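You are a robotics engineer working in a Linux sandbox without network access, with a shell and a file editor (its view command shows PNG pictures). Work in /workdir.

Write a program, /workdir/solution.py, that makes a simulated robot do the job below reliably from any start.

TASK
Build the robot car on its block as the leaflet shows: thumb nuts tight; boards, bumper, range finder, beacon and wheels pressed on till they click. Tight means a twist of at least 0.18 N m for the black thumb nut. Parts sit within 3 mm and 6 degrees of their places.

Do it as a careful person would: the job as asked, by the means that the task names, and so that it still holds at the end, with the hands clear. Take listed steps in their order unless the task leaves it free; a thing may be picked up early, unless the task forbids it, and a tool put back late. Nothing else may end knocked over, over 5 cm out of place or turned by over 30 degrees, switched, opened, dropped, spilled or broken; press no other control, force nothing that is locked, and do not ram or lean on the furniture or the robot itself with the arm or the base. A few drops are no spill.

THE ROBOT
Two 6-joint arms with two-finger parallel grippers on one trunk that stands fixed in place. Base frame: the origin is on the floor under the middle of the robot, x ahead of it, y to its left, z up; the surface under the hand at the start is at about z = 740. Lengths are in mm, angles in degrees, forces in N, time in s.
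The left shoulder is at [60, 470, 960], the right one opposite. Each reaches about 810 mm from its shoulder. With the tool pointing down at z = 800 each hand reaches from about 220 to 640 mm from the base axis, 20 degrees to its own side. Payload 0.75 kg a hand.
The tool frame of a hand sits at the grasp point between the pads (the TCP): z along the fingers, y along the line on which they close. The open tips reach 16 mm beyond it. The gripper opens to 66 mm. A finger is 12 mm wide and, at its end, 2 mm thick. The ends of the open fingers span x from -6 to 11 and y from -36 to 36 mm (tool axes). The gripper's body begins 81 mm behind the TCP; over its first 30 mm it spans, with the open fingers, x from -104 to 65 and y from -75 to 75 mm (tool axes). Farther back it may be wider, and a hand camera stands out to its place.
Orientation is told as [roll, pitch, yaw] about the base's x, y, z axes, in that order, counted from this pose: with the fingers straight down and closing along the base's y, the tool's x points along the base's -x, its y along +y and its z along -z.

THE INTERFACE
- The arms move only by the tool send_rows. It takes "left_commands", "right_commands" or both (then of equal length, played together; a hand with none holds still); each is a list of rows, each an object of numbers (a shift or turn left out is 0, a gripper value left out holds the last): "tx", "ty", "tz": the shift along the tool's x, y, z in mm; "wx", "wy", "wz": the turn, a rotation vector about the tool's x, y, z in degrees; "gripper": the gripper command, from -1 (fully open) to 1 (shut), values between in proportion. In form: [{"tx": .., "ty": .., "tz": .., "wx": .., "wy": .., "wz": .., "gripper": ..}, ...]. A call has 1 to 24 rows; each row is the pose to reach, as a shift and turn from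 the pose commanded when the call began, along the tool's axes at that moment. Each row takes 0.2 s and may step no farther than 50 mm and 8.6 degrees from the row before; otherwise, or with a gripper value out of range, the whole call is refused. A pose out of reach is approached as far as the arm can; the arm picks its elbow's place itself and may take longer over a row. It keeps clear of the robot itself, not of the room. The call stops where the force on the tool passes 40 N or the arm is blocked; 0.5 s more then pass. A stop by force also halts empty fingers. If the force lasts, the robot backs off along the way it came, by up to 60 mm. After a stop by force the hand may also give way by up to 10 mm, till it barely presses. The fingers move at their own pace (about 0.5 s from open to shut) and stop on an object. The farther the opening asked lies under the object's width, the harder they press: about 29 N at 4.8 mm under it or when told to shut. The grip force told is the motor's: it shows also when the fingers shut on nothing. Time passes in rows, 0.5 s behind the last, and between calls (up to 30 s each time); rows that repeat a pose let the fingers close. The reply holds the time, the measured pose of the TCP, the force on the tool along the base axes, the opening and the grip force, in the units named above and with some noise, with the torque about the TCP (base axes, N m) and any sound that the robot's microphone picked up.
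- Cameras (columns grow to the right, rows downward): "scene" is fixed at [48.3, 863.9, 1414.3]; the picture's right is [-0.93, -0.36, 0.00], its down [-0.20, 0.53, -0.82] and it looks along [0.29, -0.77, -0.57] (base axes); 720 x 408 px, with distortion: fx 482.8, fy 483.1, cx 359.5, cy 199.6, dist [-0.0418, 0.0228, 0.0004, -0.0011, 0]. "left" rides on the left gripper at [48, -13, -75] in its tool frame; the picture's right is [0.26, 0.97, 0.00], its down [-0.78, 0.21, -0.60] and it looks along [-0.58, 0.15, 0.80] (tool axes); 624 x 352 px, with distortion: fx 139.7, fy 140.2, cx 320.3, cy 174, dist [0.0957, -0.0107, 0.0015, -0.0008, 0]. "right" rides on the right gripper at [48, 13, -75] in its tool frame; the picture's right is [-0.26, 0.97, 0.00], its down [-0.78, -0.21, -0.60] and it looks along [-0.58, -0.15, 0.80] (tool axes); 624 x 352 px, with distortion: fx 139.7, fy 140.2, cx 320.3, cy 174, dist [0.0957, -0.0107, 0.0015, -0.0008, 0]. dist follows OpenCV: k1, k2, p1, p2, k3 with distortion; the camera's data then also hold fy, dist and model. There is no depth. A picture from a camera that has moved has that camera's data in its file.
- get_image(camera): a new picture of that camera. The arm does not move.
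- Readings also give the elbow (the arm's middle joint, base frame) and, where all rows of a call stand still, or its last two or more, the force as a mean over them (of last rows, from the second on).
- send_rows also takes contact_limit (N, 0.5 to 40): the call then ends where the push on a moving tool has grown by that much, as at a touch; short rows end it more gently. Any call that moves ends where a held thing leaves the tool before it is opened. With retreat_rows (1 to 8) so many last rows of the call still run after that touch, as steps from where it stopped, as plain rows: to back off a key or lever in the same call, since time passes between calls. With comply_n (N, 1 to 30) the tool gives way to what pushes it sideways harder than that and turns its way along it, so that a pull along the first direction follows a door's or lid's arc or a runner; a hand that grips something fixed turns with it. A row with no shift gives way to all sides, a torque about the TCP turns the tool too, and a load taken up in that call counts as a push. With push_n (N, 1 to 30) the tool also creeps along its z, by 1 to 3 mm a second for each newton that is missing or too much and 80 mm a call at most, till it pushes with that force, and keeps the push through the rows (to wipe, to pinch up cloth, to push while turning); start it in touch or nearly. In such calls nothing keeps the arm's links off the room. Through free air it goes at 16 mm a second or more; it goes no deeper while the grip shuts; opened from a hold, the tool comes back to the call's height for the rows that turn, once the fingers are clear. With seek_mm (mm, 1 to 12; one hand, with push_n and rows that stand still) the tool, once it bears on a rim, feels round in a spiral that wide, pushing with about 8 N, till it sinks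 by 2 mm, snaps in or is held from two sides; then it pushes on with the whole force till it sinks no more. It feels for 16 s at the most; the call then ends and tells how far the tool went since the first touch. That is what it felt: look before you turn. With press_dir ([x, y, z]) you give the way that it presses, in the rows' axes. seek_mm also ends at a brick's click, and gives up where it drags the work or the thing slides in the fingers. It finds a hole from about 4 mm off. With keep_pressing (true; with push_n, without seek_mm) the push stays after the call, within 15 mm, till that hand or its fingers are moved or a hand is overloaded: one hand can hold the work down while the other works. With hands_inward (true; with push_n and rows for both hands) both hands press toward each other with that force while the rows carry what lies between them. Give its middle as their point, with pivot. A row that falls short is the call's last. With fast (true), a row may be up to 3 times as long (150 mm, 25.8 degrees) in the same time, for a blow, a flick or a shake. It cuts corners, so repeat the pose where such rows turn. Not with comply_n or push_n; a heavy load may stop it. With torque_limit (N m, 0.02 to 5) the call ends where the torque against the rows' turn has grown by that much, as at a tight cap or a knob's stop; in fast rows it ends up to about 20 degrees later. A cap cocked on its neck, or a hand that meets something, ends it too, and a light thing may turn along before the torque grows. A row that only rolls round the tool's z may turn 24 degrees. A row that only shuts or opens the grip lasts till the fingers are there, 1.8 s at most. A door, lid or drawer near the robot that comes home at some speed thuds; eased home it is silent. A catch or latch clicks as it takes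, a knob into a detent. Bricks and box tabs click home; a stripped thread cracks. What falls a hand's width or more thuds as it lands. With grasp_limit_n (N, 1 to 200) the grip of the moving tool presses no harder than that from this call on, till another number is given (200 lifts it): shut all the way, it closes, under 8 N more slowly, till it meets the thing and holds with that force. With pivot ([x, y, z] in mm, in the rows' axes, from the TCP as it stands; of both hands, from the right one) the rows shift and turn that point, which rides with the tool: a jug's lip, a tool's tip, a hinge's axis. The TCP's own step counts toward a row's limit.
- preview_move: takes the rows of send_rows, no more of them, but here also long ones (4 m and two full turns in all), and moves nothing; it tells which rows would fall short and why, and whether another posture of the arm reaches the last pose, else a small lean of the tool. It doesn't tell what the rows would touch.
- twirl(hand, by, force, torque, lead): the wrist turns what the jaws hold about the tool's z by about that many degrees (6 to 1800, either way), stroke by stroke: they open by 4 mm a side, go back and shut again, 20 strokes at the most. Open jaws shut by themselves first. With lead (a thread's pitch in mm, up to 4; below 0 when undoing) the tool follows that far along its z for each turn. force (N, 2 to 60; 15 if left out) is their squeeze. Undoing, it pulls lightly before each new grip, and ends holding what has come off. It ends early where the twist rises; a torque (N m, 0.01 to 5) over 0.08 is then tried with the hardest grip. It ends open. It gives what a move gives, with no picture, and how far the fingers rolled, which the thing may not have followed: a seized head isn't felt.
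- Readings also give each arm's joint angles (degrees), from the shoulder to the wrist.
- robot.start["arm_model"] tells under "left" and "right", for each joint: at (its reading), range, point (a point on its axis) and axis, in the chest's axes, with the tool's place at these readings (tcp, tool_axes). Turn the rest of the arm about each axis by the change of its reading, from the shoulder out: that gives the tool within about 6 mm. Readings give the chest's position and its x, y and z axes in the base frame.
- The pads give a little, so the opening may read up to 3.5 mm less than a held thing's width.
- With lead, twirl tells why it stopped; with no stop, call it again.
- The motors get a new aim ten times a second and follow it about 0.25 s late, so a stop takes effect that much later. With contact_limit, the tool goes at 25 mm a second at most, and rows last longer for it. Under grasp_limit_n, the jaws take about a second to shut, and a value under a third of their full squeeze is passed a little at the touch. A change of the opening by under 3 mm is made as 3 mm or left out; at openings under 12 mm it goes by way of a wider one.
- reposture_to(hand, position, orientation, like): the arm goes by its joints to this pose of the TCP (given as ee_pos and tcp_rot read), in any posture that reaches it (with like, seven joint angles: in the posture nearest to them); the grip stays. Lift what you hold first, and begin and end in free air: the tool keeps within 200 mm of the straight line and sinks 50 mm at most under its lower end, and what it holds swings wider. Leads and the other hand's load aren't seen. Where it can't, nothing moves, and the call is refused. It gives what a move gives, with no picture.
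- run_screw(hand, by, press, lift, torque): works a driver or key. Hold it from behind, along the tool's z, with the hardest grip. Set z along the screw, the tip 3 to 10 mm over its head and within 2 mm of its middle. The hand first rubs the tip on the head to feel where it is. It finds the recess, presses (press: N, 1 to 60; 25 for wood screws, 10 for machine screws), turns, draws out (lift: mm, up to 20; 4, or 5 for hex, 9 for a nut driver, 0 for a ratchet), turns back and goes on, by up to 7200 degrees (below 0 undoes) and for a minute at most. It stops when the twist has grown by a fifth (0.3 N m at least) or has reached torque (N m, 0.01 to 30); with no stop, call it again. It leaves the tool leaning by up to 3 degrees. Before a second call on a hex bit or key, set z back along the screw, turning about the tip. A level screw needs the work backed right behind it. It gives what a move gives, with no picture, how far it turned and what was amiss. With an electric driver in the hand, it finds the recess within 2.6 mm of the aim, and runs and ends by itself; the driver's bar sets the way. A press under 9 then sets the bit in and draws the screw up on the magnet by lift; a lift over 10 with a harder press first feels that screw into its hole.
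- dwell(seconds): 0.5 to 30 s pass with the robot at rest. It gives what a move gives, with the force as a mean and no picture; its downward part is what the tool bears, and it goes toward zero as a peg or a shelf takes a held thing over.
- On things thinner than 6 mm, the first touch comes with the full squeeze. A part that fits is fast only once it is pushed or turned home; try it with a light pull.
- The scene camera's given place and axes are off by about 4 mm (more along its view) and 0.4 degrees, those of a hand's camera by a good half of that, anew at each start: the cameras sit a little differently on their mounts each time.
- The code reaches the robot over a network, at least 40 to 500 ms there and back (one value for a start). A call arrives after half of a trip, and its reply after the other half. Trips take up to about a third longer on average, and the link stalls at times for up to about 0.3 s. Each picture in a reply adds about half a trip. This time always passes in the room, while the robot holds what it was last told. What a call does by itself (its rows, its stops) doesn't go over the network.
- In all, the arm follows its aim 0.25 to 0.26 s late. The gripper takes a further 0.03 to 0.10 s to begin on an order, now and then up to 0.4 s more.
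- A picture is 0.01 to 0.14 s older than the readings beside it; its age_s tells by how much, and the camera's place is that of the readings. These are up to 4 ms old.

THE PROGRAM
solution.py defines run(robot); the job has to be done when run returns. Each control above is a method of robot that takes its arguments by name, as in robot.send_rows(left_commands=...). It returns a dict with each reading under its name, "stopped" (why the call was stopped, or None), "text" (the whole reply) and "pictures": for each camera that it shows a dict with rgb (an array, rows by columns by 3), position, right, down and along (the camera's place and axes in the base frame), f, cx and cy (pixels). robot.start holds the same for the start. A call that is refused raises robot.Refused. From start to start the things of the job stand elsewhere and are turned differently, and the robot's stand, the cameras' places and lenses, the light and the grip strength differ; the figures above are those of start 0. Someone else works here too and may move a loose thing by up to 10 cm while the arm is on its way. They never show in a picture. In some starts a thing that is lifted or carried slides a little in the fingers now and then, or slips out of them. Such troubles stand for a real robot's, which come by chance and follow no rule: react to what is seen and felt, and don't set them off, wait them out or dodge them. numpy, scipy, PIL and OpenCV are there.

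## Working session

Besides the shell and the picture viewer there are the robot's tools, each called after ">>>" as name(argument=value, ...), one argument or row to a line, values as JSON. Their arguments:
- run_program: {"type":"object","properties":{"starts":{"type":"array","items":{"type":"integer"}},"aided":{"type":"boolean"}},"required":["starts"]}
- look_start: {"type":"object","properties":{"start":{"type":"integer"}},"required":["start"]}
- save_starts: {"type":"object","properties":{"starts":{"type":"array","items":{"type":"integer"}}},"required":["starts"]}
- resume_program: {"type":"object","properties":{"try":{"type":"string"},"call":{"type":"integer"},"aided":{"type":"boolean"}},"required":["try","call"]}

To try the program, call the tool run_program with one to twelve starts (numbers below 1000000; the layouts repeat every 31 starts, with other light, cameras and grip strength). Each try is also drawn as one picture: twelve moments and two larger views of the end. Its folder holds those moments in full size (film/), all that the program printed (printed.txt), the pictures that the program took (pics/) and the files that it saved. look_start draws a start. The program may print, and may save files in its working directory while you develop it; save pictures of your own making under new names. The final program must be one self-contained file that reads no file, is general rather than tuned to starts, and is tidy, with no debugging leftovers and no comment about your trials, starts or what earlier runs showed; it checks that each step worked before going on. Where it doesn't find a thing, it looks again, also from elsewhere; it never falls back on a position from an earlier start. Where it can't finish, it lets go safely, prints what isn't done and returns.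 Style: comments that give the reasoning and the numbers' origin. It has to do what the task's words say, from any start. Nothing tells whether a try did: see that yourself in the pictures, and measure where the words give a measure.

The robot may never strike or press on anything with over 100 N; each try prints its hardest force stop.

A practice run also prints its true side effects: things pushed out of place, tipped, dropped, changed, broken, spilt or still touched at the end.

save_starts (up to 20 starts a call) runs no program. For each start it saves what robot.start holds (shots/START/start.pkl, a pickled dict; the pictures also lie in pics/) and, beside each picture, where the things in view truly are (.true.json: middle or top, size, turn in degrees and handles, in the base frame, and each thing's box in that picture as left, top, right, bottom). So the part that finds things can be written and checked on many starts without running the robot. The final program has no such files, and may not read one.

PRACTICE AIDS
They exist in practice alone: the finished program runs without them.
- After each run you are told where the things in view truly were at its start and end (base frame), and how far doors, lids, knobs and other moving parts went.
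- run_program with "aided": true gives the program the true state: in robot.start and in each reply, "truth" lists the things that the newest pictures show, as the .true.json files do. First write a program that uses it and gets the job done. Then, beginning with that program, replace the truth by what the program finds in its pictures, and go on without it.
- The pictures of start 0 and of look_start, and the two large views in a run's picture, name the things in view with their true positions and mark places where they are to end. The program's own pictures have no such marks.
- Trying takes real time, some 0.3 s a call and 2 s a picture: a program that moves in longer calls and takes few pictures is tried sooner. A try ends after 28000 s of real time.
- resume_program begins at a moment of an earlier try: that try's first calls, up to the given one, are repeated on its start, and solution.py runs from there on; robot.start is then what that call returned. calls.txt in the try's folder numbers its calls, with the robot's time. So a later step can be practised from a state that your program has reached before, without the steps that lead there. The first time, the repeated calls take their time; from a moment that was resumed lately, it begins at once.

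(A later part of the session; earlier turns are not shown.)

View /workdir/tmp/a.png

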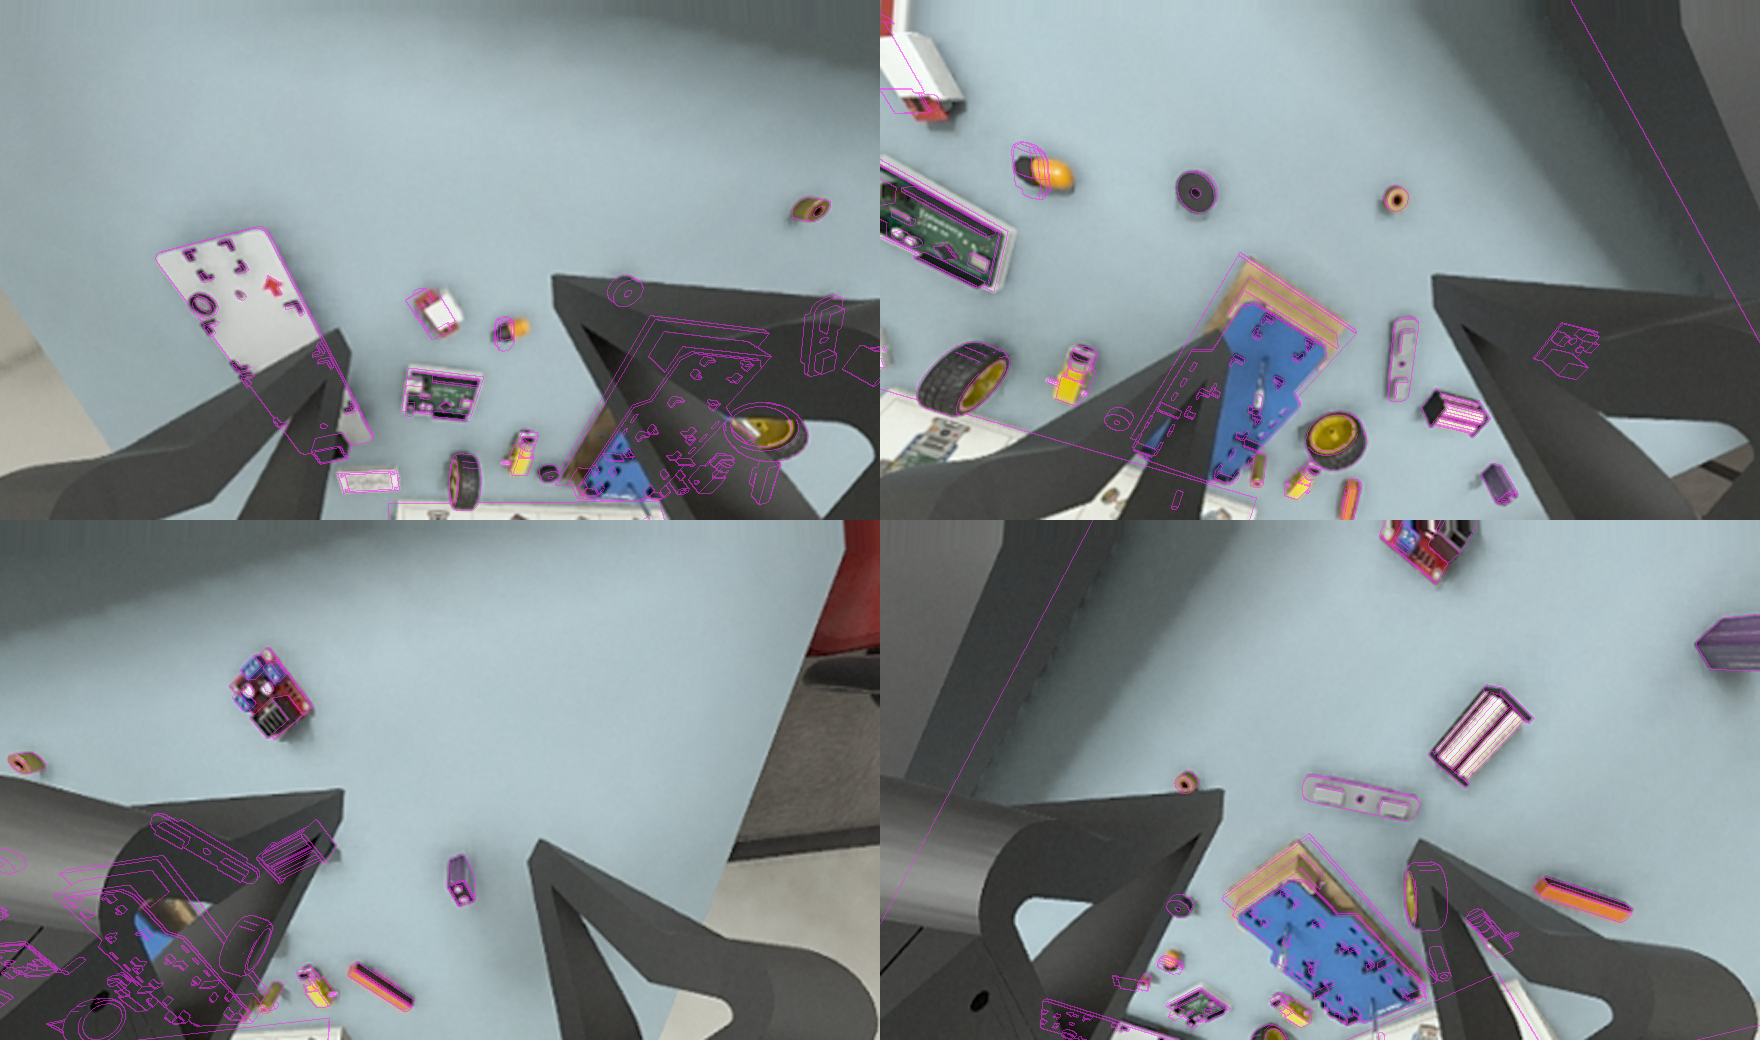

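```bash
cd /workdir && ls && wc -l src/* dev/*.py
```

```text
dev
pics
runs
shots
solution.py
src
start0
tmp
  137 src/a_geometry.py
  196 src/b_models.py
  261 src/c_vision.py
   83 dev/base.py
   37 dev/base0.py
   23 dev/kin0.py
   21 dev/models0.py
   10 dev/params.py
   39 dev/view.py
   38 dev/vv.py
  845 total
```

```bash
cd /workdir && cat src/a_geometry.py src/b_models.py
```

```text
import itertools

import cv2
import numpy as np
from scipy.optimize import least_squares, linear_sum_assignment
from scipy.spatial import ConvexHull
from scipy.spatial.transform import Rotation

# ----------------------------------------------------------------------------------------------
# Poses: 4 x 4 matrices, mm and degrees.
# ----------------------------------------------------------------------------------------------

X, Y, Z = np.eye(3)


def turn(vector):
    """The rotation matrix of a rotation vector in degrees."""
    return cv2.Rodrigues(np.radians(np.array(vector, float)))[0]


def turn_of(R):
    """The rotation vector of a rotation matrix, in degrees."""
    return Rotation.from_matrix(R[:3, :3]).as_rotvec(degrees=True)


def pose(position=(0, 0, 0), R=np.eye(3)):
    T = np.eye(4)
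    T[:3, :3], T[:3, 3] = R, position
    return T


def flat(x, y, z, yaw=0.0):
    """A level pose."""
    return pose((x, y, z), turn(Z * yaw))


def inverse(T):
    return pose(-T[:3, :3].T @ T[:3, 3], T[:3, :3].T)


def apply(T, points):
    return np.asarray(points, float) @ T[:3, :3].T + T[:3, 3]


def step(six):
    """The pose of a shift and a rotation vector."""
    return pose(six[:3], turn(six[3:]))


def step_of(T):
    return np.r_[T[:3, 3], turn_of(T)]


def shifted(T, shift):
    """T, moved along the axes of the frame that it is given in."""
    return pose(T[:3, 3] + shift, T[:3, :3])


def heading(vector):
    return np.degrees(np.arctan2(vector[1], vector[0]))


def wrap(angle, period=360.0):
    return (angle + period / 2) % period - period / 2


def norm(vector):
    return float(np.linalg.norm(vector))


class Solid:
    """A convex solid of one colour: its corners, and its faces as normal . x <= offset."""

    def __init__(self, corners, colour):
        self.corners = np.array(corners, float)
        planes = np.unique(ConvexHull(self.corners).equations.round(5), axis=0)
        self.normals, self.offsets = planes[:, :3], -planes[:, 3]
        self.colour = np.array(colour, np.float32)


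def box(xs, ys, zs, colour):
    return Solid(list(itertools.product(xs, ys, zs)), colour)


def prism(outline, ends, colour, axis=2):
    """An outline (in the two other coordinates) drawn out along an axis."""
    return Solid([np.insert(np.array(p, float), axis, e) for e in ends for p in outline], colour)


def circle(centre, radius, sides=16):
    a = (np.arange(sides) + 0.5) * 2 * np.pi / sides
    return np.array(centre) + np.c_[np.cos(a), np.sin(a)] * radius * 2 / (1 + np.cos(np.pi / sides))


def rod(centre, radius, ends, colour, axis=2, sides=16):
    return prism(circle(centre, radius, sides), ends, colour, axis)


def turned(profile, colour, axis=2, sides=16):
    """A body of revolution from (radius, height) pairs."""
    return Solid([np.insert(p, axis, h) for r, h in profile for p in circle((0, 0), r, sides)], colour)


def rounded(xs, ys, radius):
    """The outline of a rectangle with round corners."""
    return [(x - sx * radius * (1 - np.cos(a)), y - sy * radius * (1 - np.sin(a)))
            for x, sx in zip(xs, (-1, 1)) for y, sy in zip(ys, (-1, 1))
            for a in np.linspace(0, np.pi / 2, 4)]


class Node:
    """Something with a pose T in its parent's frame, and solids if it can be seen.

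    expected and spread (3 shifts, 3 turns, along its own axes) are what is known of T before
    a picture is fitted.
    """

    def __init__(self, name, T, solids=(), parent=None):
        self.name, self.T, self.solids, self.parent = name, T.copy(), list(solids), parent
        self.expected, self.spread = T.copy(), np.ones(6)

    def world(self):
        return self.T if self.parent is None else self.parent.world() @ self.T

    def chain(self):
        return [self] + ([] if self.parent is None else self.parent.chain())

    def expect(self, spread, T=None):
        if T is not None:
            self.T = T.copy()
        self.expected, self.spread = self.T.copy(), np.array(spread, float)
        return self

    def attach(self, parent):
        """Hang this on another parent (None: the room) without moving it."""
        T = self.world()
        self.T, self.parent = (T if parent is None else inverse(parent.world()) @ T), parent


# ----------------------------------------------------------------------------------------------
# The kit. Sizes are measured from close pictures of the parts; colours are as they appear beside
# the table's top when that is balanced to TABLE. Each part is drawn as it sits in the car, whose
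# frame has x toward the rear, y across and z up from the chassis; the origin is under its middle.
# ----------------------------------------------------------------------------------------------

TABLE, WALL, PAPER, WOOD = (146, 168, 174), (185, 183, 175), (215, 212, 200), (195, 160, 110)
BLUE, BLACK, DARK, HOLE = (62, 118, 195), (56, 55, 56), (38, 38, 40), (25, 25, 25)
YELLOW, RIM, BRASS, ORANGE, AMBER = (222, 195, 30), (170, 145, 25), (160, 135, 60), (238, 122, 48), (235, 145, 35)
WHITE, LIGHT, GREY, STEEL = (225, 225, 220), (200, 200, 198), (152, 152, 156), (165, 163, 162)
RED, GREEN, PURPLE, CREAM = (175, 48, 48), (32, 80, 55), (105, 62, 112), (205, 192, 160)
SIDES = (-1, 1)


def mirrored(half):
    return half + [(x, -y) for x, y in half]


def bay(front, rear, side, leg, heights):
    """Four corner guides, 2 mm thick, round the space front..rear by -side..side."""
    return [wall for x, out in ((front, -1), (rear, 1)) for s in SIDES for wall in (
        box((x, x + 2 * out), (s * (side + 2), s * (side - leg)), heights, BLACK),
        box((x + 2 * out, x - leg * out), (s * side, s * (side + 2)), heights, BLACK))]


def chassis_model():
    front, rear, narrow, wide, tail, under = P(-115), P(115), P(42), P(56), P(42), (P(-3), 0)
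    neck, hip, rump, corner = P(-47), P(96), P(100), P(8)
    solids = [prism(mirrored([(front, narrow - corner), (front + corner, narrow), (neck, narrow)]), under, BLUE),
              prism(mirrored([(P(-57), narrow), (neck, wide), (hip, wide), (rump, tail)]), under, BLUE),
              prism(mirrored([(hip, tail), (rear - corner, tail), (rear, tail - corner)]), under, BLUE)]
    solids += bay(P(-111), P(-94), P(21), P(5), (0, P(6)))       # bumper
    solids += bay(P(-63), P(-19), P(22.5), P(7), (0, P(6)))      # driver board
    solids += bay(P(-12), P(20), P(30), P(7), (0, P(6)))         # cell pack
    nose, end, inner, outer, high = P(26), P(92), P(35), P(55), (0, P(9))
    rails, slot, pitch, lane = ((P(46), P(54)), (P(78), P(90))), P(-32), P(21), P(48)
    for s in SIDES:                                              # motor bays and slots
        solids += [box(xs, (s * inner, s * outer), high, BLACK) for xs in ((nose - 2, nose), (end, end + 2))]
        solids += [box(xs, (s * a, s * b), high, BLACK) for xs in rails
                   for a, b in ((inner - 2, inner), (outer, outer + 2))]
        solids += [box((slot + k * pitch - 5.5, slot + k * pitch + 5.5), (s * (lane - 1.5), s * (lane + 1.5)),
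                       (0, 0.05), (120, 135, 145)) for k in range(3)]
    return solids


def stud_model():
    """Only the threaded ends can be seen well: the polished shanks mirror the chassis."""
    front, rear, radius = P(-72), P(78), P(3)
    return [rod((front, 0), radius, (P(46), P(62)), LIGHT), rod((rear, 0), radius, (P(46), P(62)), LIGHT)]


def block_model():
    floor, top, half, side = P(-38), P(-30), P(62), P(46)
    return [box((P(-130), P(130)), (-half, half), (floor, top), WOOD),
            box((P(-119), P(-90)), (-side, side), (top, -3), WOOD),
            box((P(90), P(119)), (-side, side), (top, -3), WOOD)]


def deck_model():
    top = P(4)
    solids = [prism(rounded((-114.5, 114.5), (-43, 43), P(6)), (0, top), LIGHT)]
    solids += bay(P(-110), P(-91), P(15), P(4), (top, P(9)))     # range finder
    solids += bay(P(-55), P(-10), P(38.5), P(8), (top, P(9)))    # breadboard
    solids += bay(P(0), P(62), P(40), P(8), (top, P(9)))         # controller board
    front, rear, side, high = P(95), P(113), P(14), (top, P(22))  # battery pocket
    solids += [box(xs, (-side - 2, side + 2), high, BLACK) for xs in ((front - 2, front), (rear, rear + 2))]
    solids += [box((front, rear), (s * side, s * (side + 2)), high, BLACK) for s in SIDES]
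    centre, high = (P(-72), P(-31)), (top, P(9))                 # beacon ring
    inner, outer = circle(centre, P(6.5), 10), circle(centre, P(9.5), 10)
    solids += [prism([inner[k - 1], inner[k], outer[k - 1], outer[k]], high, BLACK) for k in range(10)]
    paint, y, barb, head, shaft = (top, top + 0.05), P(28), P(-73), P(7.5), P(3)
    solids += [prism([(P(-82), y), (barb, y - head), (barb, y + head)], paint, (215, 45, 40)),
               box((barb, P(-66)), (y - shaft, y + shaft), paint, (215, 45, 40))]
    radius = P(3.5)
    return solids + [rod((x, 0), radius, paint, (95, 90, 85)) for x in (P(-72), P(78))]


def motor_model(s):
    """s is the side of the car that it goes on; the long end of its shaft points there."""
    half, neck, can, cap, flats, strap = P(9.4), P(-4), P(-15), P(-25), P(8), P(9.3)

    def barrel(xs, radius, colour):
        return prism(np.clip(circle((0, 11.2), radius), (-flats, 0), (flats, 23)), xs, colour, 0)

    low, high, r = P(8), P(14), P(10)
    return [prism(rounded((neck, P(32.5)), (0, P(22.4)), 2.5), (-half, half), YELLOW, 1),
            barrel((can, neck), P(11), YELLOW), barrel((cap, can), r, STEEL), barrel((P(-30), cap), r, DARK),
            box((P(-32.5), can), (-strap, strap), (low, high), LIGHT),
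            rod((P(21.5), P(11.2)), P(2.7), (s * P(-12.5), s * P(23)), WHITE, 1, 10)]


def clamp_model():
    half, under, top, block, block_end = P(11), P(6), P(10), P(10), P(33)
    tab, inner, outer = P(5.5), P(17), P(41)
    return [prism(rounded((-half, half), (-51, 51), P(8)), (under, top), GREY),
            box((-block, block), (-block_end, block_end), (0, under), GREY),
            rod((0, 0), P(3.5), (top, top + 0.05), DARK)] + [
        box((-tab, tab), (s * inner, s * outer), (top, 18), GREY) for s in SIDES]


def cells_model():
    half, end, inside, apart, radius, top = P(15.5), P(29), P(25.5), P(7.7), P(7), P(30)
    return ([box((-half, half), (s * inside, s * end), (0, top), DARK) for s in SIDES]
            + [rod((s * apart, z), radius, (-inside, inside), CREAM, 1, 12) for z in (P(7.5), P(22.5)) for s in SIDES]
            + [box((-1, 1), (-inside, inside), (0, P(27)), DARK),
               box((-half, half), (-inside, inside), (P(12), P(18)), DARK)])


def driver_model():
    top, high, blue, sink, caps = P(4), P(14), (60, 105, 170), P(11.5), P(13)
    sides, inner, outer = (P(3), P(13)), P(13.5), P(20.5)
    return [box((-21.5, 21.5), (-21.5, 21.5), (P(2), top), (150, 35, 35)),
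            box((P(-21.5), P(-6)), (-sink, sink), (top, P(29)), DARK),
            box((P(13.5), P(20.5)), (P(-14), P(1)), (top, high), blue),
            rod((P(3), P(-7)), 3.3, (caps - 1, caps), WHITE, sides=10),
            rod((P(10), P(7)), 3.3, (caps - 1, caps), WHITE, sides=10)] + [
        box(sides, (s * inner, s * outer), (top, high), blue) for s in SIDES]


def bumper_model():
    front, under, end, strip, foot = P(-6), P(6), P(50), P(49), P(20)
    return [prism(rounded((front, P(7)), (-end, end), 2), (under, P(20)), ORANGE),
            box((P(-9), front), (-strip, strip), (P(8), P(18)), BLACK),
            box((P(-7), P(8)), (-foot, foot), (0, under), ORANGE)]


def spacer_model(length):
    return [rod((0, 0), P(7.5), (0, length), BRASS), rod((0, 0), P(3.5), (length, length + 0.05), (70, 55, 25))]


def nut_model():
    under, top = P(4), P(15)
    return [rod((0, 0), P(12.3), (under, top), BLACK, sides=20), rod((0, 0), P(7), (0, under), BLACK),
            rod((0, 0), P(3), (top, top + 0.05), (15, 15, 15))]


def controller_model():
    half, end, tray, top, header = P(30), P(39), P(8), P(9.5), P(18)
    x, y, r = P(14), P(7), P(7)
    return [box((-half, half), (-end, end), (0, tray), WHITE),
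            box((P(-26.5), P(26.5)), (P(-35), P(35)), (tray, top), GREEN),
            box((P(-25.5), P(-23)), (P(-14), P(33)), (top, header), DARK),
            box((P(23), P(25.5)), (P(-5), P(33)), (top, header), DARK),
            box((P(-17.5), P(-5.5)), (P(-39), P(-23)), (top, P(20)), LIGHT),
            box((P(14), P(26)), (P(-35), P(-27)), (top, P(18)), DARK),
            box((P(2), P(13)), (P(22), P(33)), (top, P(12)), STEEL),
            rod((P(17), P(-10)), 3.2, (top, 15), WHITE, sides=10), rod((P(17), P(-17)), 3.2, (top, 15), WHITE, sides=10),
            box((P(0), P(4)), (P(-22), P(-12)), (top, 13), STEEL),
            prism([(x - r, y), (x + r, y), (x, y - r), (x, y + r)], (top, top + 1.5), (70, 70, 72))]


def breadboard_model():
    half, end, top, field, inner, outer, hole_x, hole_y = P(21.5), P(37.5), P(9.5), P(29), P(2), P(18), P(16), P(33)
    paint, nub, nubs = (top, top + 0.05), P(21), (0, P(6))
    return ([box((-half, half), (-end, end), (0, top), WHITE),
             box((-2, 2), (-end - 1.5, -end), nubs, WHITE)]
            + [box((-half - 1.5, -half), (s * nub - 2, s * nub + 2), nubs, WHITE) for s in SIDES]
            + [box((-outer, outer), (-field, field), paint, (182, 182, 178))]
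            + [rod((a * hole_x, b * hole_y), 2.3, paint, (110, 108, 102), sides=8) for a in SIDES for b in SIDES])


def battery_model():
    half, end, top = P(8.5), P(13), P(43.5)
    return [prism(rounded((-half, half), (-end, end), 2), (0, top), PURPLE),
            box((1.5 - half, half - 1.5), (1.5 - end, end - 1.5), (top, top + 0.05), BLACK)] + [
        rod((0, s * 6.4), 3.5, (top, 46), STEEL, sides=8) for s in SIDES]


def finder_model():
    foot, sole, back, board, half, plate, face = P(14), P(6), P(9.3), P(3), P(22.5), P(12), P(-9.5)
    eye, eye_height = P(13), P(18)
    return [box((P(-8), P(9.3)), (-foot, foot), (0, sole), WHITE),
            box((P(6), back), (-plate, plate), (sole, P(25)), WHITE),
            box((board, board + 1.6), (-half, half), (P(8), P(28)), RED)] + [
        rod((s * eye, eye_height), 8, (face, board), STEEL, 0, 12) for s in SIDES]


def beacon_model():
    plug, base, radius, top = P(5), P(14), P(8.8), P(32)
    return [rod((0, 0), P(6), (0, plug), BLACK), rod((0, 0), P(9), (plug, base), BLACK),
            turned([(radius, base), (radius, P(25)), (0.85 * radius, top - 3.3), (0.5 * radius, top - 0.8),
                    (0.1, top)], AMBER)]


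def wheel_model(s):
    """About its axle; the spokes face side s of the car."""
    half, shoulder, tread, wall, rim = P(13), P(8), P(32.5), P(29.5), P(24.5)
    return [turned([(wall, -half), (tread, -shoulder), (tread, shoulder), (wall, half)], (66, 64, 66), 1, 24),
            rod((0, 0), rim, (-half - 0.05, half + 0.05), RIM, 1, 24)]


def leaflet_model():
    """An A3 card, from the middle of its lower edge; it leans back by 30 degrees."""
    return [prism([(0, 0), (2, 0), (150.5, 257), (148.5, 257)], (-210, 210), PAPER, 1)]
```

```bash
cd /workdir && cat src/c_vision.py dev/vv.py dev/params.py
```

```text
# ----------------------------------------------------------------------------------------------
# Seeing: draw the models as the camera should see them, and move them till the edges agree.
# ----------------------------------------------------------------------------------------------

FOCAL, WIDTH, HEIGHT = 160.0, 640, 368      # the undistorted picture; it covers the whole lens
CENTRE = np.array([WIDTH - 1, HEIGHT - 1]) / 2
HALF_PROFILE = 3.0                          # px to each side of an edge: twice the worst blur
PROFILE_STEP = 0.5
EDGE_NOISE = 1.0                            # px; generous, as neighbouring points err together


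class View:
    """One picture of a hand camera, undistorted and balanced, with the node of its camera."""

    def __init__(self, picture, camera, balance=(1, 1, 1), blur=1.1):
        lens = np.array([[picture["f"], 0, picture["cx"]], [0, picture["fy"], picture["cy"]], [0, 0, 1]])
        ideal = np.array([[FOCAL, 0, CENTRE[0]], [0, FOCAL, CENTRE[1]], [0, 0, 1]])
        u, v = cv2.initUndistortRectifyMap(lens, np.array(picture["dist"], float), None, ideal,
                                           (WIDTH, HEIGHT), cv2.CV_32FC1)
        rgb = np.asarray(picture["rgb"], np.float32)
        self.image = cv2.remap(rgb, u, v, cv2.INTER_CUBIC, borderMode=cv2.BORDER_REPLICATE)
        self.image *= np.float32(balance)
        self.usable = (u > 1) & (v > 1) & (u < rgb.shape[1] - 2) & (v < rgb.shape[0] - 2)
        self.camera, self.blur = camera, blur

    def pixels(self, points):
        p = apply(inverse(self.camera.world()), points)
        return CENTRE + FOCAL * p[..., :2] / np.maximum(p[..., 2:], 1e-3)

    def on_level(self, pixels, z):
        """Where the rays through these pixels meet the level z."""
        T, n = self.camera.world(), (np.asarray(pixels, float) - CENTRE) / FOCAL
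        rays = n @ T[:3, :2].T + T[:3, 2]
        return T[:3, 3] + rays * (z - T[2, 3]) / np.minimum(rays[..., 2:], -1e-3)

    def window(self, nodes, margin):
        """The part of the picture (left, top, right, bottom) that these nodes cover."""
        eye = inverse(self.camera.world())
        spans = [extent(apply(eye @ n.world(), np.vstack([s.corners for s in n.solids]))) for n in nodes]
        spans = np.array([s for s in spans if s is not None]).reshape(-1, 4)
        if not len(spans):
            return 0, 0, 0, 0
        low = np.clip(spans[:, :2].min(0) - margin, 0, (WIDTH, HEIGHT))
        high = np.clip(spans[:, 2:].max(0) + margin, 0, (WIDTH, HEIGHT))
        return (*low.astype(int), *np.ceil(high).astype(int))


def extent(corners):
    """The pixel box of a convex set of points in the camera's frame; None if it is out of view."""
    near = 3.0
    ahead = corners[:, 2] > near
    if not ahead.any():
        return None
    if not ahead.all():
        a, b = corners[ahead][:, None], corners[~ahead][None]
        cut = a + (b - a) * ((near - a[..., 2:]) / (b[..., 2:] - a[..., 2:]))
        corners = np.vstack([corners[ahead], cut.reshape(-1, 3)])
    p = CENTRE + FOCAL * corners[:, :2] / corners[:, 2:]
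    low, high = p.min(0), p.max(0)
    if high[0] < 0 or high[1] < 0 or low[0] > WIDTH or low[1] > HEIGHT:
        return None
    return low[0], low[1], high[0], high[1]


def draw(view, nodes, window=(0, 0, WIDTH, HEIGHT), fine=2):
    """Render nodes: colour, 1 / depth and the number of the solid, at fine x fine per pixel.

    Along a ray, 1 / depth of a plane is linear in the pixel. A convex solid is hit where the last
    face that the ray enters is nearer than the first that it leaves.
    """
    left, top, right, bottom = window
    xs = ((left - 0.5 + (np.arange((right - left) * fine) + 0.5) / fine - CENTRE[0]) / FOCAL).astype(np.float32)
    ys = ((top - 0.5 + (np.arange((bottom - top) * fine) + 0.5) / fine - CENTRE[1]) / FOCAL).astype(np.float32)
    nearness = np.zeros((len(ys), len(xs)), np.float32)
    face = np.zeros(nearness.shape, np.int32)
    colours, solid_of, owners = [np.float32([WALL])], [[-1]], []
    count, eye = 1, inverse(view.camera.world())
    for node in nodes:
        W = node.world()
        M = eye @ W
        for solid in node.solids:
            owners.append((node, solid))
            span = extent(apply(M, solid.corners))
            if span is None:
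                continue
            u0, v0, u1, v1 = (int(min(max((s - o + 0.5) * fine + pad, 0), n)) for s, o, pad, n in
                              zip(span, (left, top) * 2, (-1, -1, 2, 2), (len(xs), len(ys)) * 2))
            normals = solid.normals @ M[:3, :3].T
            offsets = solid.offsets + normals @ M[:3, 3]
            front = offsets < 0
            if u1 <= u0 or v1 <= v0 or not front.any():
                continue
            k = (normals / np.where(np.abs(offsets) < 1e-6, 1e-6, offsets)[:, None]).astype(np.float32)
            across = k[:, :1] * xs[u0:u1]
            down = k[:, 1:2] * ys[v0:v1] + k[:, 2:]
            entering = across[front][:, None, :] + down[front][:, :, None]
            enter = entering.min(0)
            leave = (across[~front][:, None, :] + down[~front][:, :, None]).max(0)
            hit = enter > np.maximum(leave, nearness[v0:v1, u0:u1], out=leave)
            shade = 0.72 + 0.28 * (solid.normals[front] @ W[2, :3])     # the light comes from above
            first = np.full(enter.shape, count, np.int32)
            for i in range(1, len(entering)):
                np.copyto(first, count + i, where=entering[i] == enter)
            np.copyto(nearness[v0:v1, u0:u1], enter, where=hit)
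            np.copyto(face[v0:v1, u0:u1], first, where=hit)
            colours.append(np.float32(shade[:, None] * solid.colour))
            solid_of.append([len(owners) - 1] * len(shade))
            count += len(shade)
    return np.vstack(colours).take(face, 0), nearness, np.concatenate(solid_of).take(face), owners


def soften(colour, fine, blur):
    small = cv2.resize(colour, None, fx=1 / fine, fy=1 / fine, interpolation=cv2.INTER_AREA)
    return cv2.GaussianBlur(small, (0, 0), blur, borderType=cv2.BORDER_REPLICATE)


def profiles(image, pixels, normals, half):
    """The colours on short lines across edges, each averaged over 2 px along its edge."""
    line = np.arange(-half, half + 0.01, PROFILE_STEP)
    at = pixels[:, None] + normals[:, None] * line[:, None]
    along = (normals[:, ::-1] * (1, -1))[:, None]
    return sum(cv2.remap(image, np.float32(at + side * along), None, cv2.INTER_LINEAR,
                         borderMode=cv2.BORDER_REPLICATE) for side in (-0.8, 0, 0.8)) / 3


class Edges:
    """Points on the drawn edges of the wanted nodes, and how well the picture matches each of
    them at every shift across the edge, up to reach pixels."""

    def __init__(self, view, nodes, wanted, reach):
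        self.view, self.count = view, 0
        left, top, right, bottom = window = view.window(wanted, HALF_PROFILE + 3)
        if right - left < 8 or bottom - top < 8:
            return
        colour, nearness, number, owners = draw(view, nodes, window)
        drawn = soften(colour, 2, view.blur)
        rank = np.array([nodes.index(n) for n, _ in owners] + [-1])
        is_wanted = np.array([n in wanted for n, _ in owners] + [False])

        # An edge belongs to the nearer solid; where two touch, to the node that is listed later.
        grey = colour @ np.float32([1.0, 1.3, 0.7])
        found = []
        for dv, du in ((0, 1), (1, 0)):
            v, u = np.nonzero(np.abs(grey[dv:, du:] - grey[:len(grey) - dv, :grey.shape[1] - du]) > 12)
            a, b = number[v, u], number[v + dv, u + du]
            second = nearness[v + dv, u + du] > nearness[v, u] * (1 + 0.02 * np.sign(rank[a] - rank[b]))
            own = np.where(second, b, a)
            near = np.where(second, nearness[v + dv, u + du], nearness[v, u])
            found.append(np.c_[(u + du / 2) / 2 - 0.25, (v + dv / 2) / 2 - 0.25, near, own][is_wanted[own]])
        found = np.vstack(found)

        # Keep the clearest straight piece of edge in each cell of 3 px.
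        gx, gy = (cv2.Sobel(drawn, cv2.CV_32F, *d, scale=1 / 8) for d in ((1, 0), (0, 1)))
        u, v = np.round(found[:, :2]).astype(int).T
        xx, xy, yy = (cv2.blur((p * q) @ np.ones(3, np.float32), (3, 3))[v, u]
                      for p, q in ((gx, gx), (gx, gy), (gy, gy)))
        clear = np.hypot(xx - yy, 2 * xy)
        usable = cv2.erode(view.usable.astype(np.uint8), np.ones((7, 7)))[v + top, u + left] > 0
        keep = np.nonzero(usable & (clear > 0.6 * (xx + yy)) & (clear > 25))[0]
        keep = keep[np.argsort(-clear[keep])]
        keep = keep[np.unique(u[keep] // 3 * 1000 + v[keep] // 3, return_index=True)[1]]
        if not len(keep):
            return
        angle = 0.5 * np.arctan2(2 * xy, xx - yy)[keep]
        self.normals, local = np.c_[np.cos(angle), np.sin(angle)], found[keep, :2]
        self.pixels, self.count = local + (left, top), len(keep)
        self.solids = [owners[int(i)][1] for i in found[keep, 3]]
        self.nodes, self.owner = nodes, rank[found[keep, 3].astype(int)]
        rays = np.c_[(self.pixels - CENTRE) / FOCAL, np.ones(len(keep))]
        depth, T = 1 / found[keep, 2:3], view.camera.world()
        self.points = apply(T, rays * depth)
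        # How many pixels a point's picture moves across its edge per mm, along the room's axes.
        self.slopes = np.c_[self.normals, -(self.normals * rays[:, :2]).sum(1)] * FOCAL / depth @ T[:3, :3].T

        # Correlation ignores light and shade; contrast and hue have to be of the right kind, too.
        model = profiles(drawn, local, self.normals, HALF_PROFILE)
        seen = profiles(view.image, self.pixels, self.normals, HALF_PROFILE + reach)
        seen = np.lib.stride_tricks.sliding_window_view(seen, model.shape[1], 1)
        model_mean, seen_mean = model.mean(1), seen.mean(3)
        model, seen = model - model_mean[:, None], seen - seen_mean[..., None]
        model_size = np.sqrt((model ** 2).sum((1, 2)))[:, None] + 1e-3
        seen_size = np.sqrt(np.einsum("nscl,nscl->ns", seen, seen)) + 1e-3
        self.correlation = np.einsum("nlc,nscl->ns", model, seen) / model_size / seen_size
        tint = np.log((seen_mean + 12).clip(1) / (model_mean[:, None] + 12))
        self.score = (np.clip((self.correlation - 0.5) / 0.5, 0, 1) ** 2
                      * np.exp(-0.5 * (np.log(seen_size / model_size) / 0.9) ** 2
                               - 0.5 * (tint.mean(2) / 0.7) ** 2 - 0.5 * tint.var(2) / 0.2 ** 2))
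        self.shifts = np.arange(-reach, reach + 0.01, PROFILE_STEP)

        # The three best peaks of each point, placed between the samples by a parabola.
        before, mid, after = self.correlation[:, :-2], self.correlation[:, 1:-1], self.correlation[:, 2:]
        height = np.where((mid >= before) & (mid > after), self.score[:, 1:-1], 0)
        place = self.shifts[1:-1] + PROFILE_STEP * 0.5 * (after - before) / np.maximum(2 * mid - before - after, 1e-6)
        best = np.argsort(-height, 1)[:, :3]
        self.peak_shift = np.take_along_axis(place, best, 1).clip(-reach, reach)
        self.peak_score = np.take_along_axis(height, best, 1)

    def jacobian(self, free):
        """Pixels across each edge per mm and degree of the free nodes' own six steps."""
        J = np.zeros((self.count, 6 * len(free)))
        for i, node in enumerate(free):
            moves = np.array([node in n.chain() for n in self.nodes], float)[self.owner]
            moves -= node in self.view.camera.chain()
            W = node.world()
            slopes, arms = self.slopes @ W[:3, :3], apply(inverse(W), self.points)
            J[:, 6 * i:6 * i + 6] = np.c_[slopes, np.cross(arms, slopes) * np.pi / 180] * moves[:, None]
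        return J

    def of(self, node):
        return self.owner == self.nodes.index(node)

    def targets(self, predicted, width):
        """For each point the peak that best suits the predicted shift, and its weight."""
        weights = self.peak_score / (1 + ((self.peak_shift - predicted[:, None]) / width) ** 2) ** 2
        best = weights.argmax(1)[:, None]
        return np.take_along_axis(self.peak_shift, best, 1)[:, 0], np.take_along_axis(weights, best, 1)[:, 0]


def fit(views, nodes, free, wanted, reaches=(6, 3)):
    """Move the free nodes till the edges of the wanted ones lie on those of the pictures.

    Returns the spread that is left for each free node, and for each wanted node the share and
    the number of its edge points that were found where they belong.
    """
    spread = np.concatenate([node.spread for node in free])
    for reach in reaches:
        sets = [e for e in (Edges(view, nodes, wanted, reach) for view in views) if e.count]
        jacobians = [e.jacobian(free) for e in sets]
        offset = np.concatenate([step_of(inverse(node.expected) @ node.T) for node in free])
        move, H = np.zeros(len(spread)), np.diag(spread ** -2.0)
        for width in np.geomspace(reach * 0.7, max(reach * 0.15, 0.6), 7):
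            H, g = np.diag(spread ** -2.0), -offset / spread ** 2
            for edges, J in zip(sets, jacobians):
                shift, weight = edges.targets(J @ move, width)
                weight = weight / EDGE_NOISE ** 2
                H += J.T @ (J * weight[:, None])
                g += J.T @ (weight * shift)
            move = np.linalg.solve(H, g)
        for i, node in enumerate(free):
            node.T = node.T @ step(move[6 * i:6 * i + 6])
    left = np.sqrt(np.diag(np.linalg.inv(H))).reshape(-1, 6)
    agreement = {}
    for node in wanted:
        weights = np.concatenate([e.targets(J @ move, 1.5)[1][e.of(node)] for e, J in zip(sets, jacobians)] + [[]])
        agreement[node] = (weights.mean() if len(weights) else 0.0, len(weights))
    return dict(zip(free, left)), agreement


def snap(view, nodes, wanted, node, steps, reach):
    """Try the node at each of these six-steps from where it is and move it to the best one."""
    edges = Edges(view, nodes, wanted, reach)
    if not edges.count:
        return 0.0
    some = np.arange(0, edges.count, 1 + edges.count // 400)
    shifts = steps @ edges.jacobian([node])[some].T
    index = np.round((shifts + reach) / PROFILE_STEP).astype(int).clip(-1, len(edges.shifts))
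    total = np.pad(edges.score, ((0, 0), (0, 1)))[some, index].mean(1)
    node.T = node.T @ step(steps[total.argmax()])
    return float(total.max())
exec(open('/workdir/dev/view.py').read())
for f in ('src/a_geometry.py','dev/params.py'): exec(open('/workdir/'+f).read())
M=Models(globals());exec(open('/workdir/src/c_vision.py').read())
FM={s:np.load(f'/workdir/tmp/fmask_{s}.npy') for s in('left','right')}
def mkview(p,mask=True):
    cam=Node('cam',pose(p['position'],camR(p)));v=View(p,cam);v.p=p
    if mask:
        m=FM[p['side']].copy();m[:112]=False
        n,lab=cv2.connectedComponents(m.astype(np.uint8));m=np.isin(lab,[lab[340,20],lab[340,600],lab[340,520]])&m
        mv=View(dict(p,rgb=np.dstack([cv2.dilate(m.astype(np.uint8),np.ones((9,9)))]*3)),cam);v.usable&=mv.image[...,0]<.3
    return v
def overlay(v,nodes,window=None,s=2,gamma=.75):
    window=window or (0,0,WIDTH,HEIGHT);l,t,r,b=window
    col,near,num,_=draw(v,nodes,window,s)
    im=cv2.resize(v.image[t:b,l:r],None,fx=s,fy=s,interpolation=cv2.INTER_CUBIC).clip(0,255);im=(255*(im/255)**gamma).astype(np.uint8)
    g=col.sum(2);e=np.zeros(g.shape,bool);e[:,1:]|=np.abs(np.diff(g,axis=1))>14;e[1:]|=np.abs(np.diff(g,axis=0))>14
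    im[e]=(0.45*im[e]+0.55*np.array([255,40,255])).astype(np.uint8);return im
def table(): return Node('table',np.eye(4),[box((150,1000),(-900,900),(700,740),TABLE)])
def grid6(**k):
    ax=[k.get(n,[0]) for n in('x','y','z','rx','ry','rz')];return np.array(list(itertools.product(*ax)),float)
MAKE={'motorL':('motor_model',1),'motorR':('motor_model',-1),'clamp':('clamp_model',),'cells':('cells_model',),'driver':('driver_model',),'bumper':('bumper_model',),'long':('spacer_model',40),'short':('spacer_model',13),
'nut0':('nut_model',),'nut1':('nut_model',),'controller':('controller_model',),'breadboard':('breadboard_model',),'battery':('battery_model',),'finder':('finder_model',),'beacon':('beacon_model',),'wheelL':('wheel_model',1),'wheelR':('wheel_model',-1),
'deck':('deck_model',),'chassis':('chassis_model',),'block':('block_model',),'studs':('stud_model',),'leaflet':('leaflet_model',)}
def make(n): return globals()[MAKE[n][0]](*MAKE[n][1:])
TN={'motor clamp':'clamp','cell pack':'cells','short spacer':'short','long spacer':'long','car deck':'deck','purple battery':'battery','driver board':'driver','bumper':'bumper','kit breadboard':'breadboard','controller board':'controller'}
def truth_poses(T):
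    o={};nn=0
    for t in T:
        c=np.array(t['centre'],float);n=t['name'];a=t['yaw']
        if n in TN: o[TN[n]]=flat(c[0],c[1],t['foot_top_z'][0],a+90)
        elif n=='black thumb nut': o[f'nut{nn}']=flat(c[0],c[1],t['foot_top_z'][0],a);nn+=1
        elif n=='drive motor':
            s=1 if abs(wrap(a))>90 else -1;o['motorL' if s>0 else 'motorR']=flat(c[0],c[1],t['foot_top_z'][0],a-180*(s>0))@flat(0,-s*5.3,0)
        elif n=='kit wheel': o['wheelR' if 'wheelL' in o else 'wheelL']=flat(*c,wrap(a-90,180))
    return o
def lying(x,y,z,yaw,h): return flat(x,y,z,yaw)@pose((0,0,0),turn([0,-90,0]))@flat(0,0,-h)
def balance_of(p):
    v=View(p,Node('c',pose(p['position'],camR(p))));px=v.image[10:110,150:490].reshape(-1,3);return np.array(TABLE)/np.median(px,0)
import re
class Models:
    "b_models.py with its P() numbers as parameters"
    def __init__(s,g,path='/workdir/src/b_models.py'):
        s.path=path;s.src=open(path).read();s.val=[];s.fn=[];s.line=[];s.g=g
        def sub(m):
            s.val.append(float(m.group(1)));s.fn.append(re.findall(r'^def (\w+)',s.src[:m.start()],re.M)[-1]);s.line.append(s.src.count('\n',0,m.start())+1);return f'PV[{len(s.val)-1}]'
        code=re.sub(r'\bP\((-?[\d.]+)\)',sub,s.src);s.val=np.array(s.val);s.val0=s.val.copy();g['PV']=s.val;exec(code,g)
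    def save(s):
        it=iter(s.val);open(s.path,'w').write(re.sub(r'\bP\((-?[\d.]+)\)',lambda m:'P(%g)'%round(next(it),1),s.src))
```

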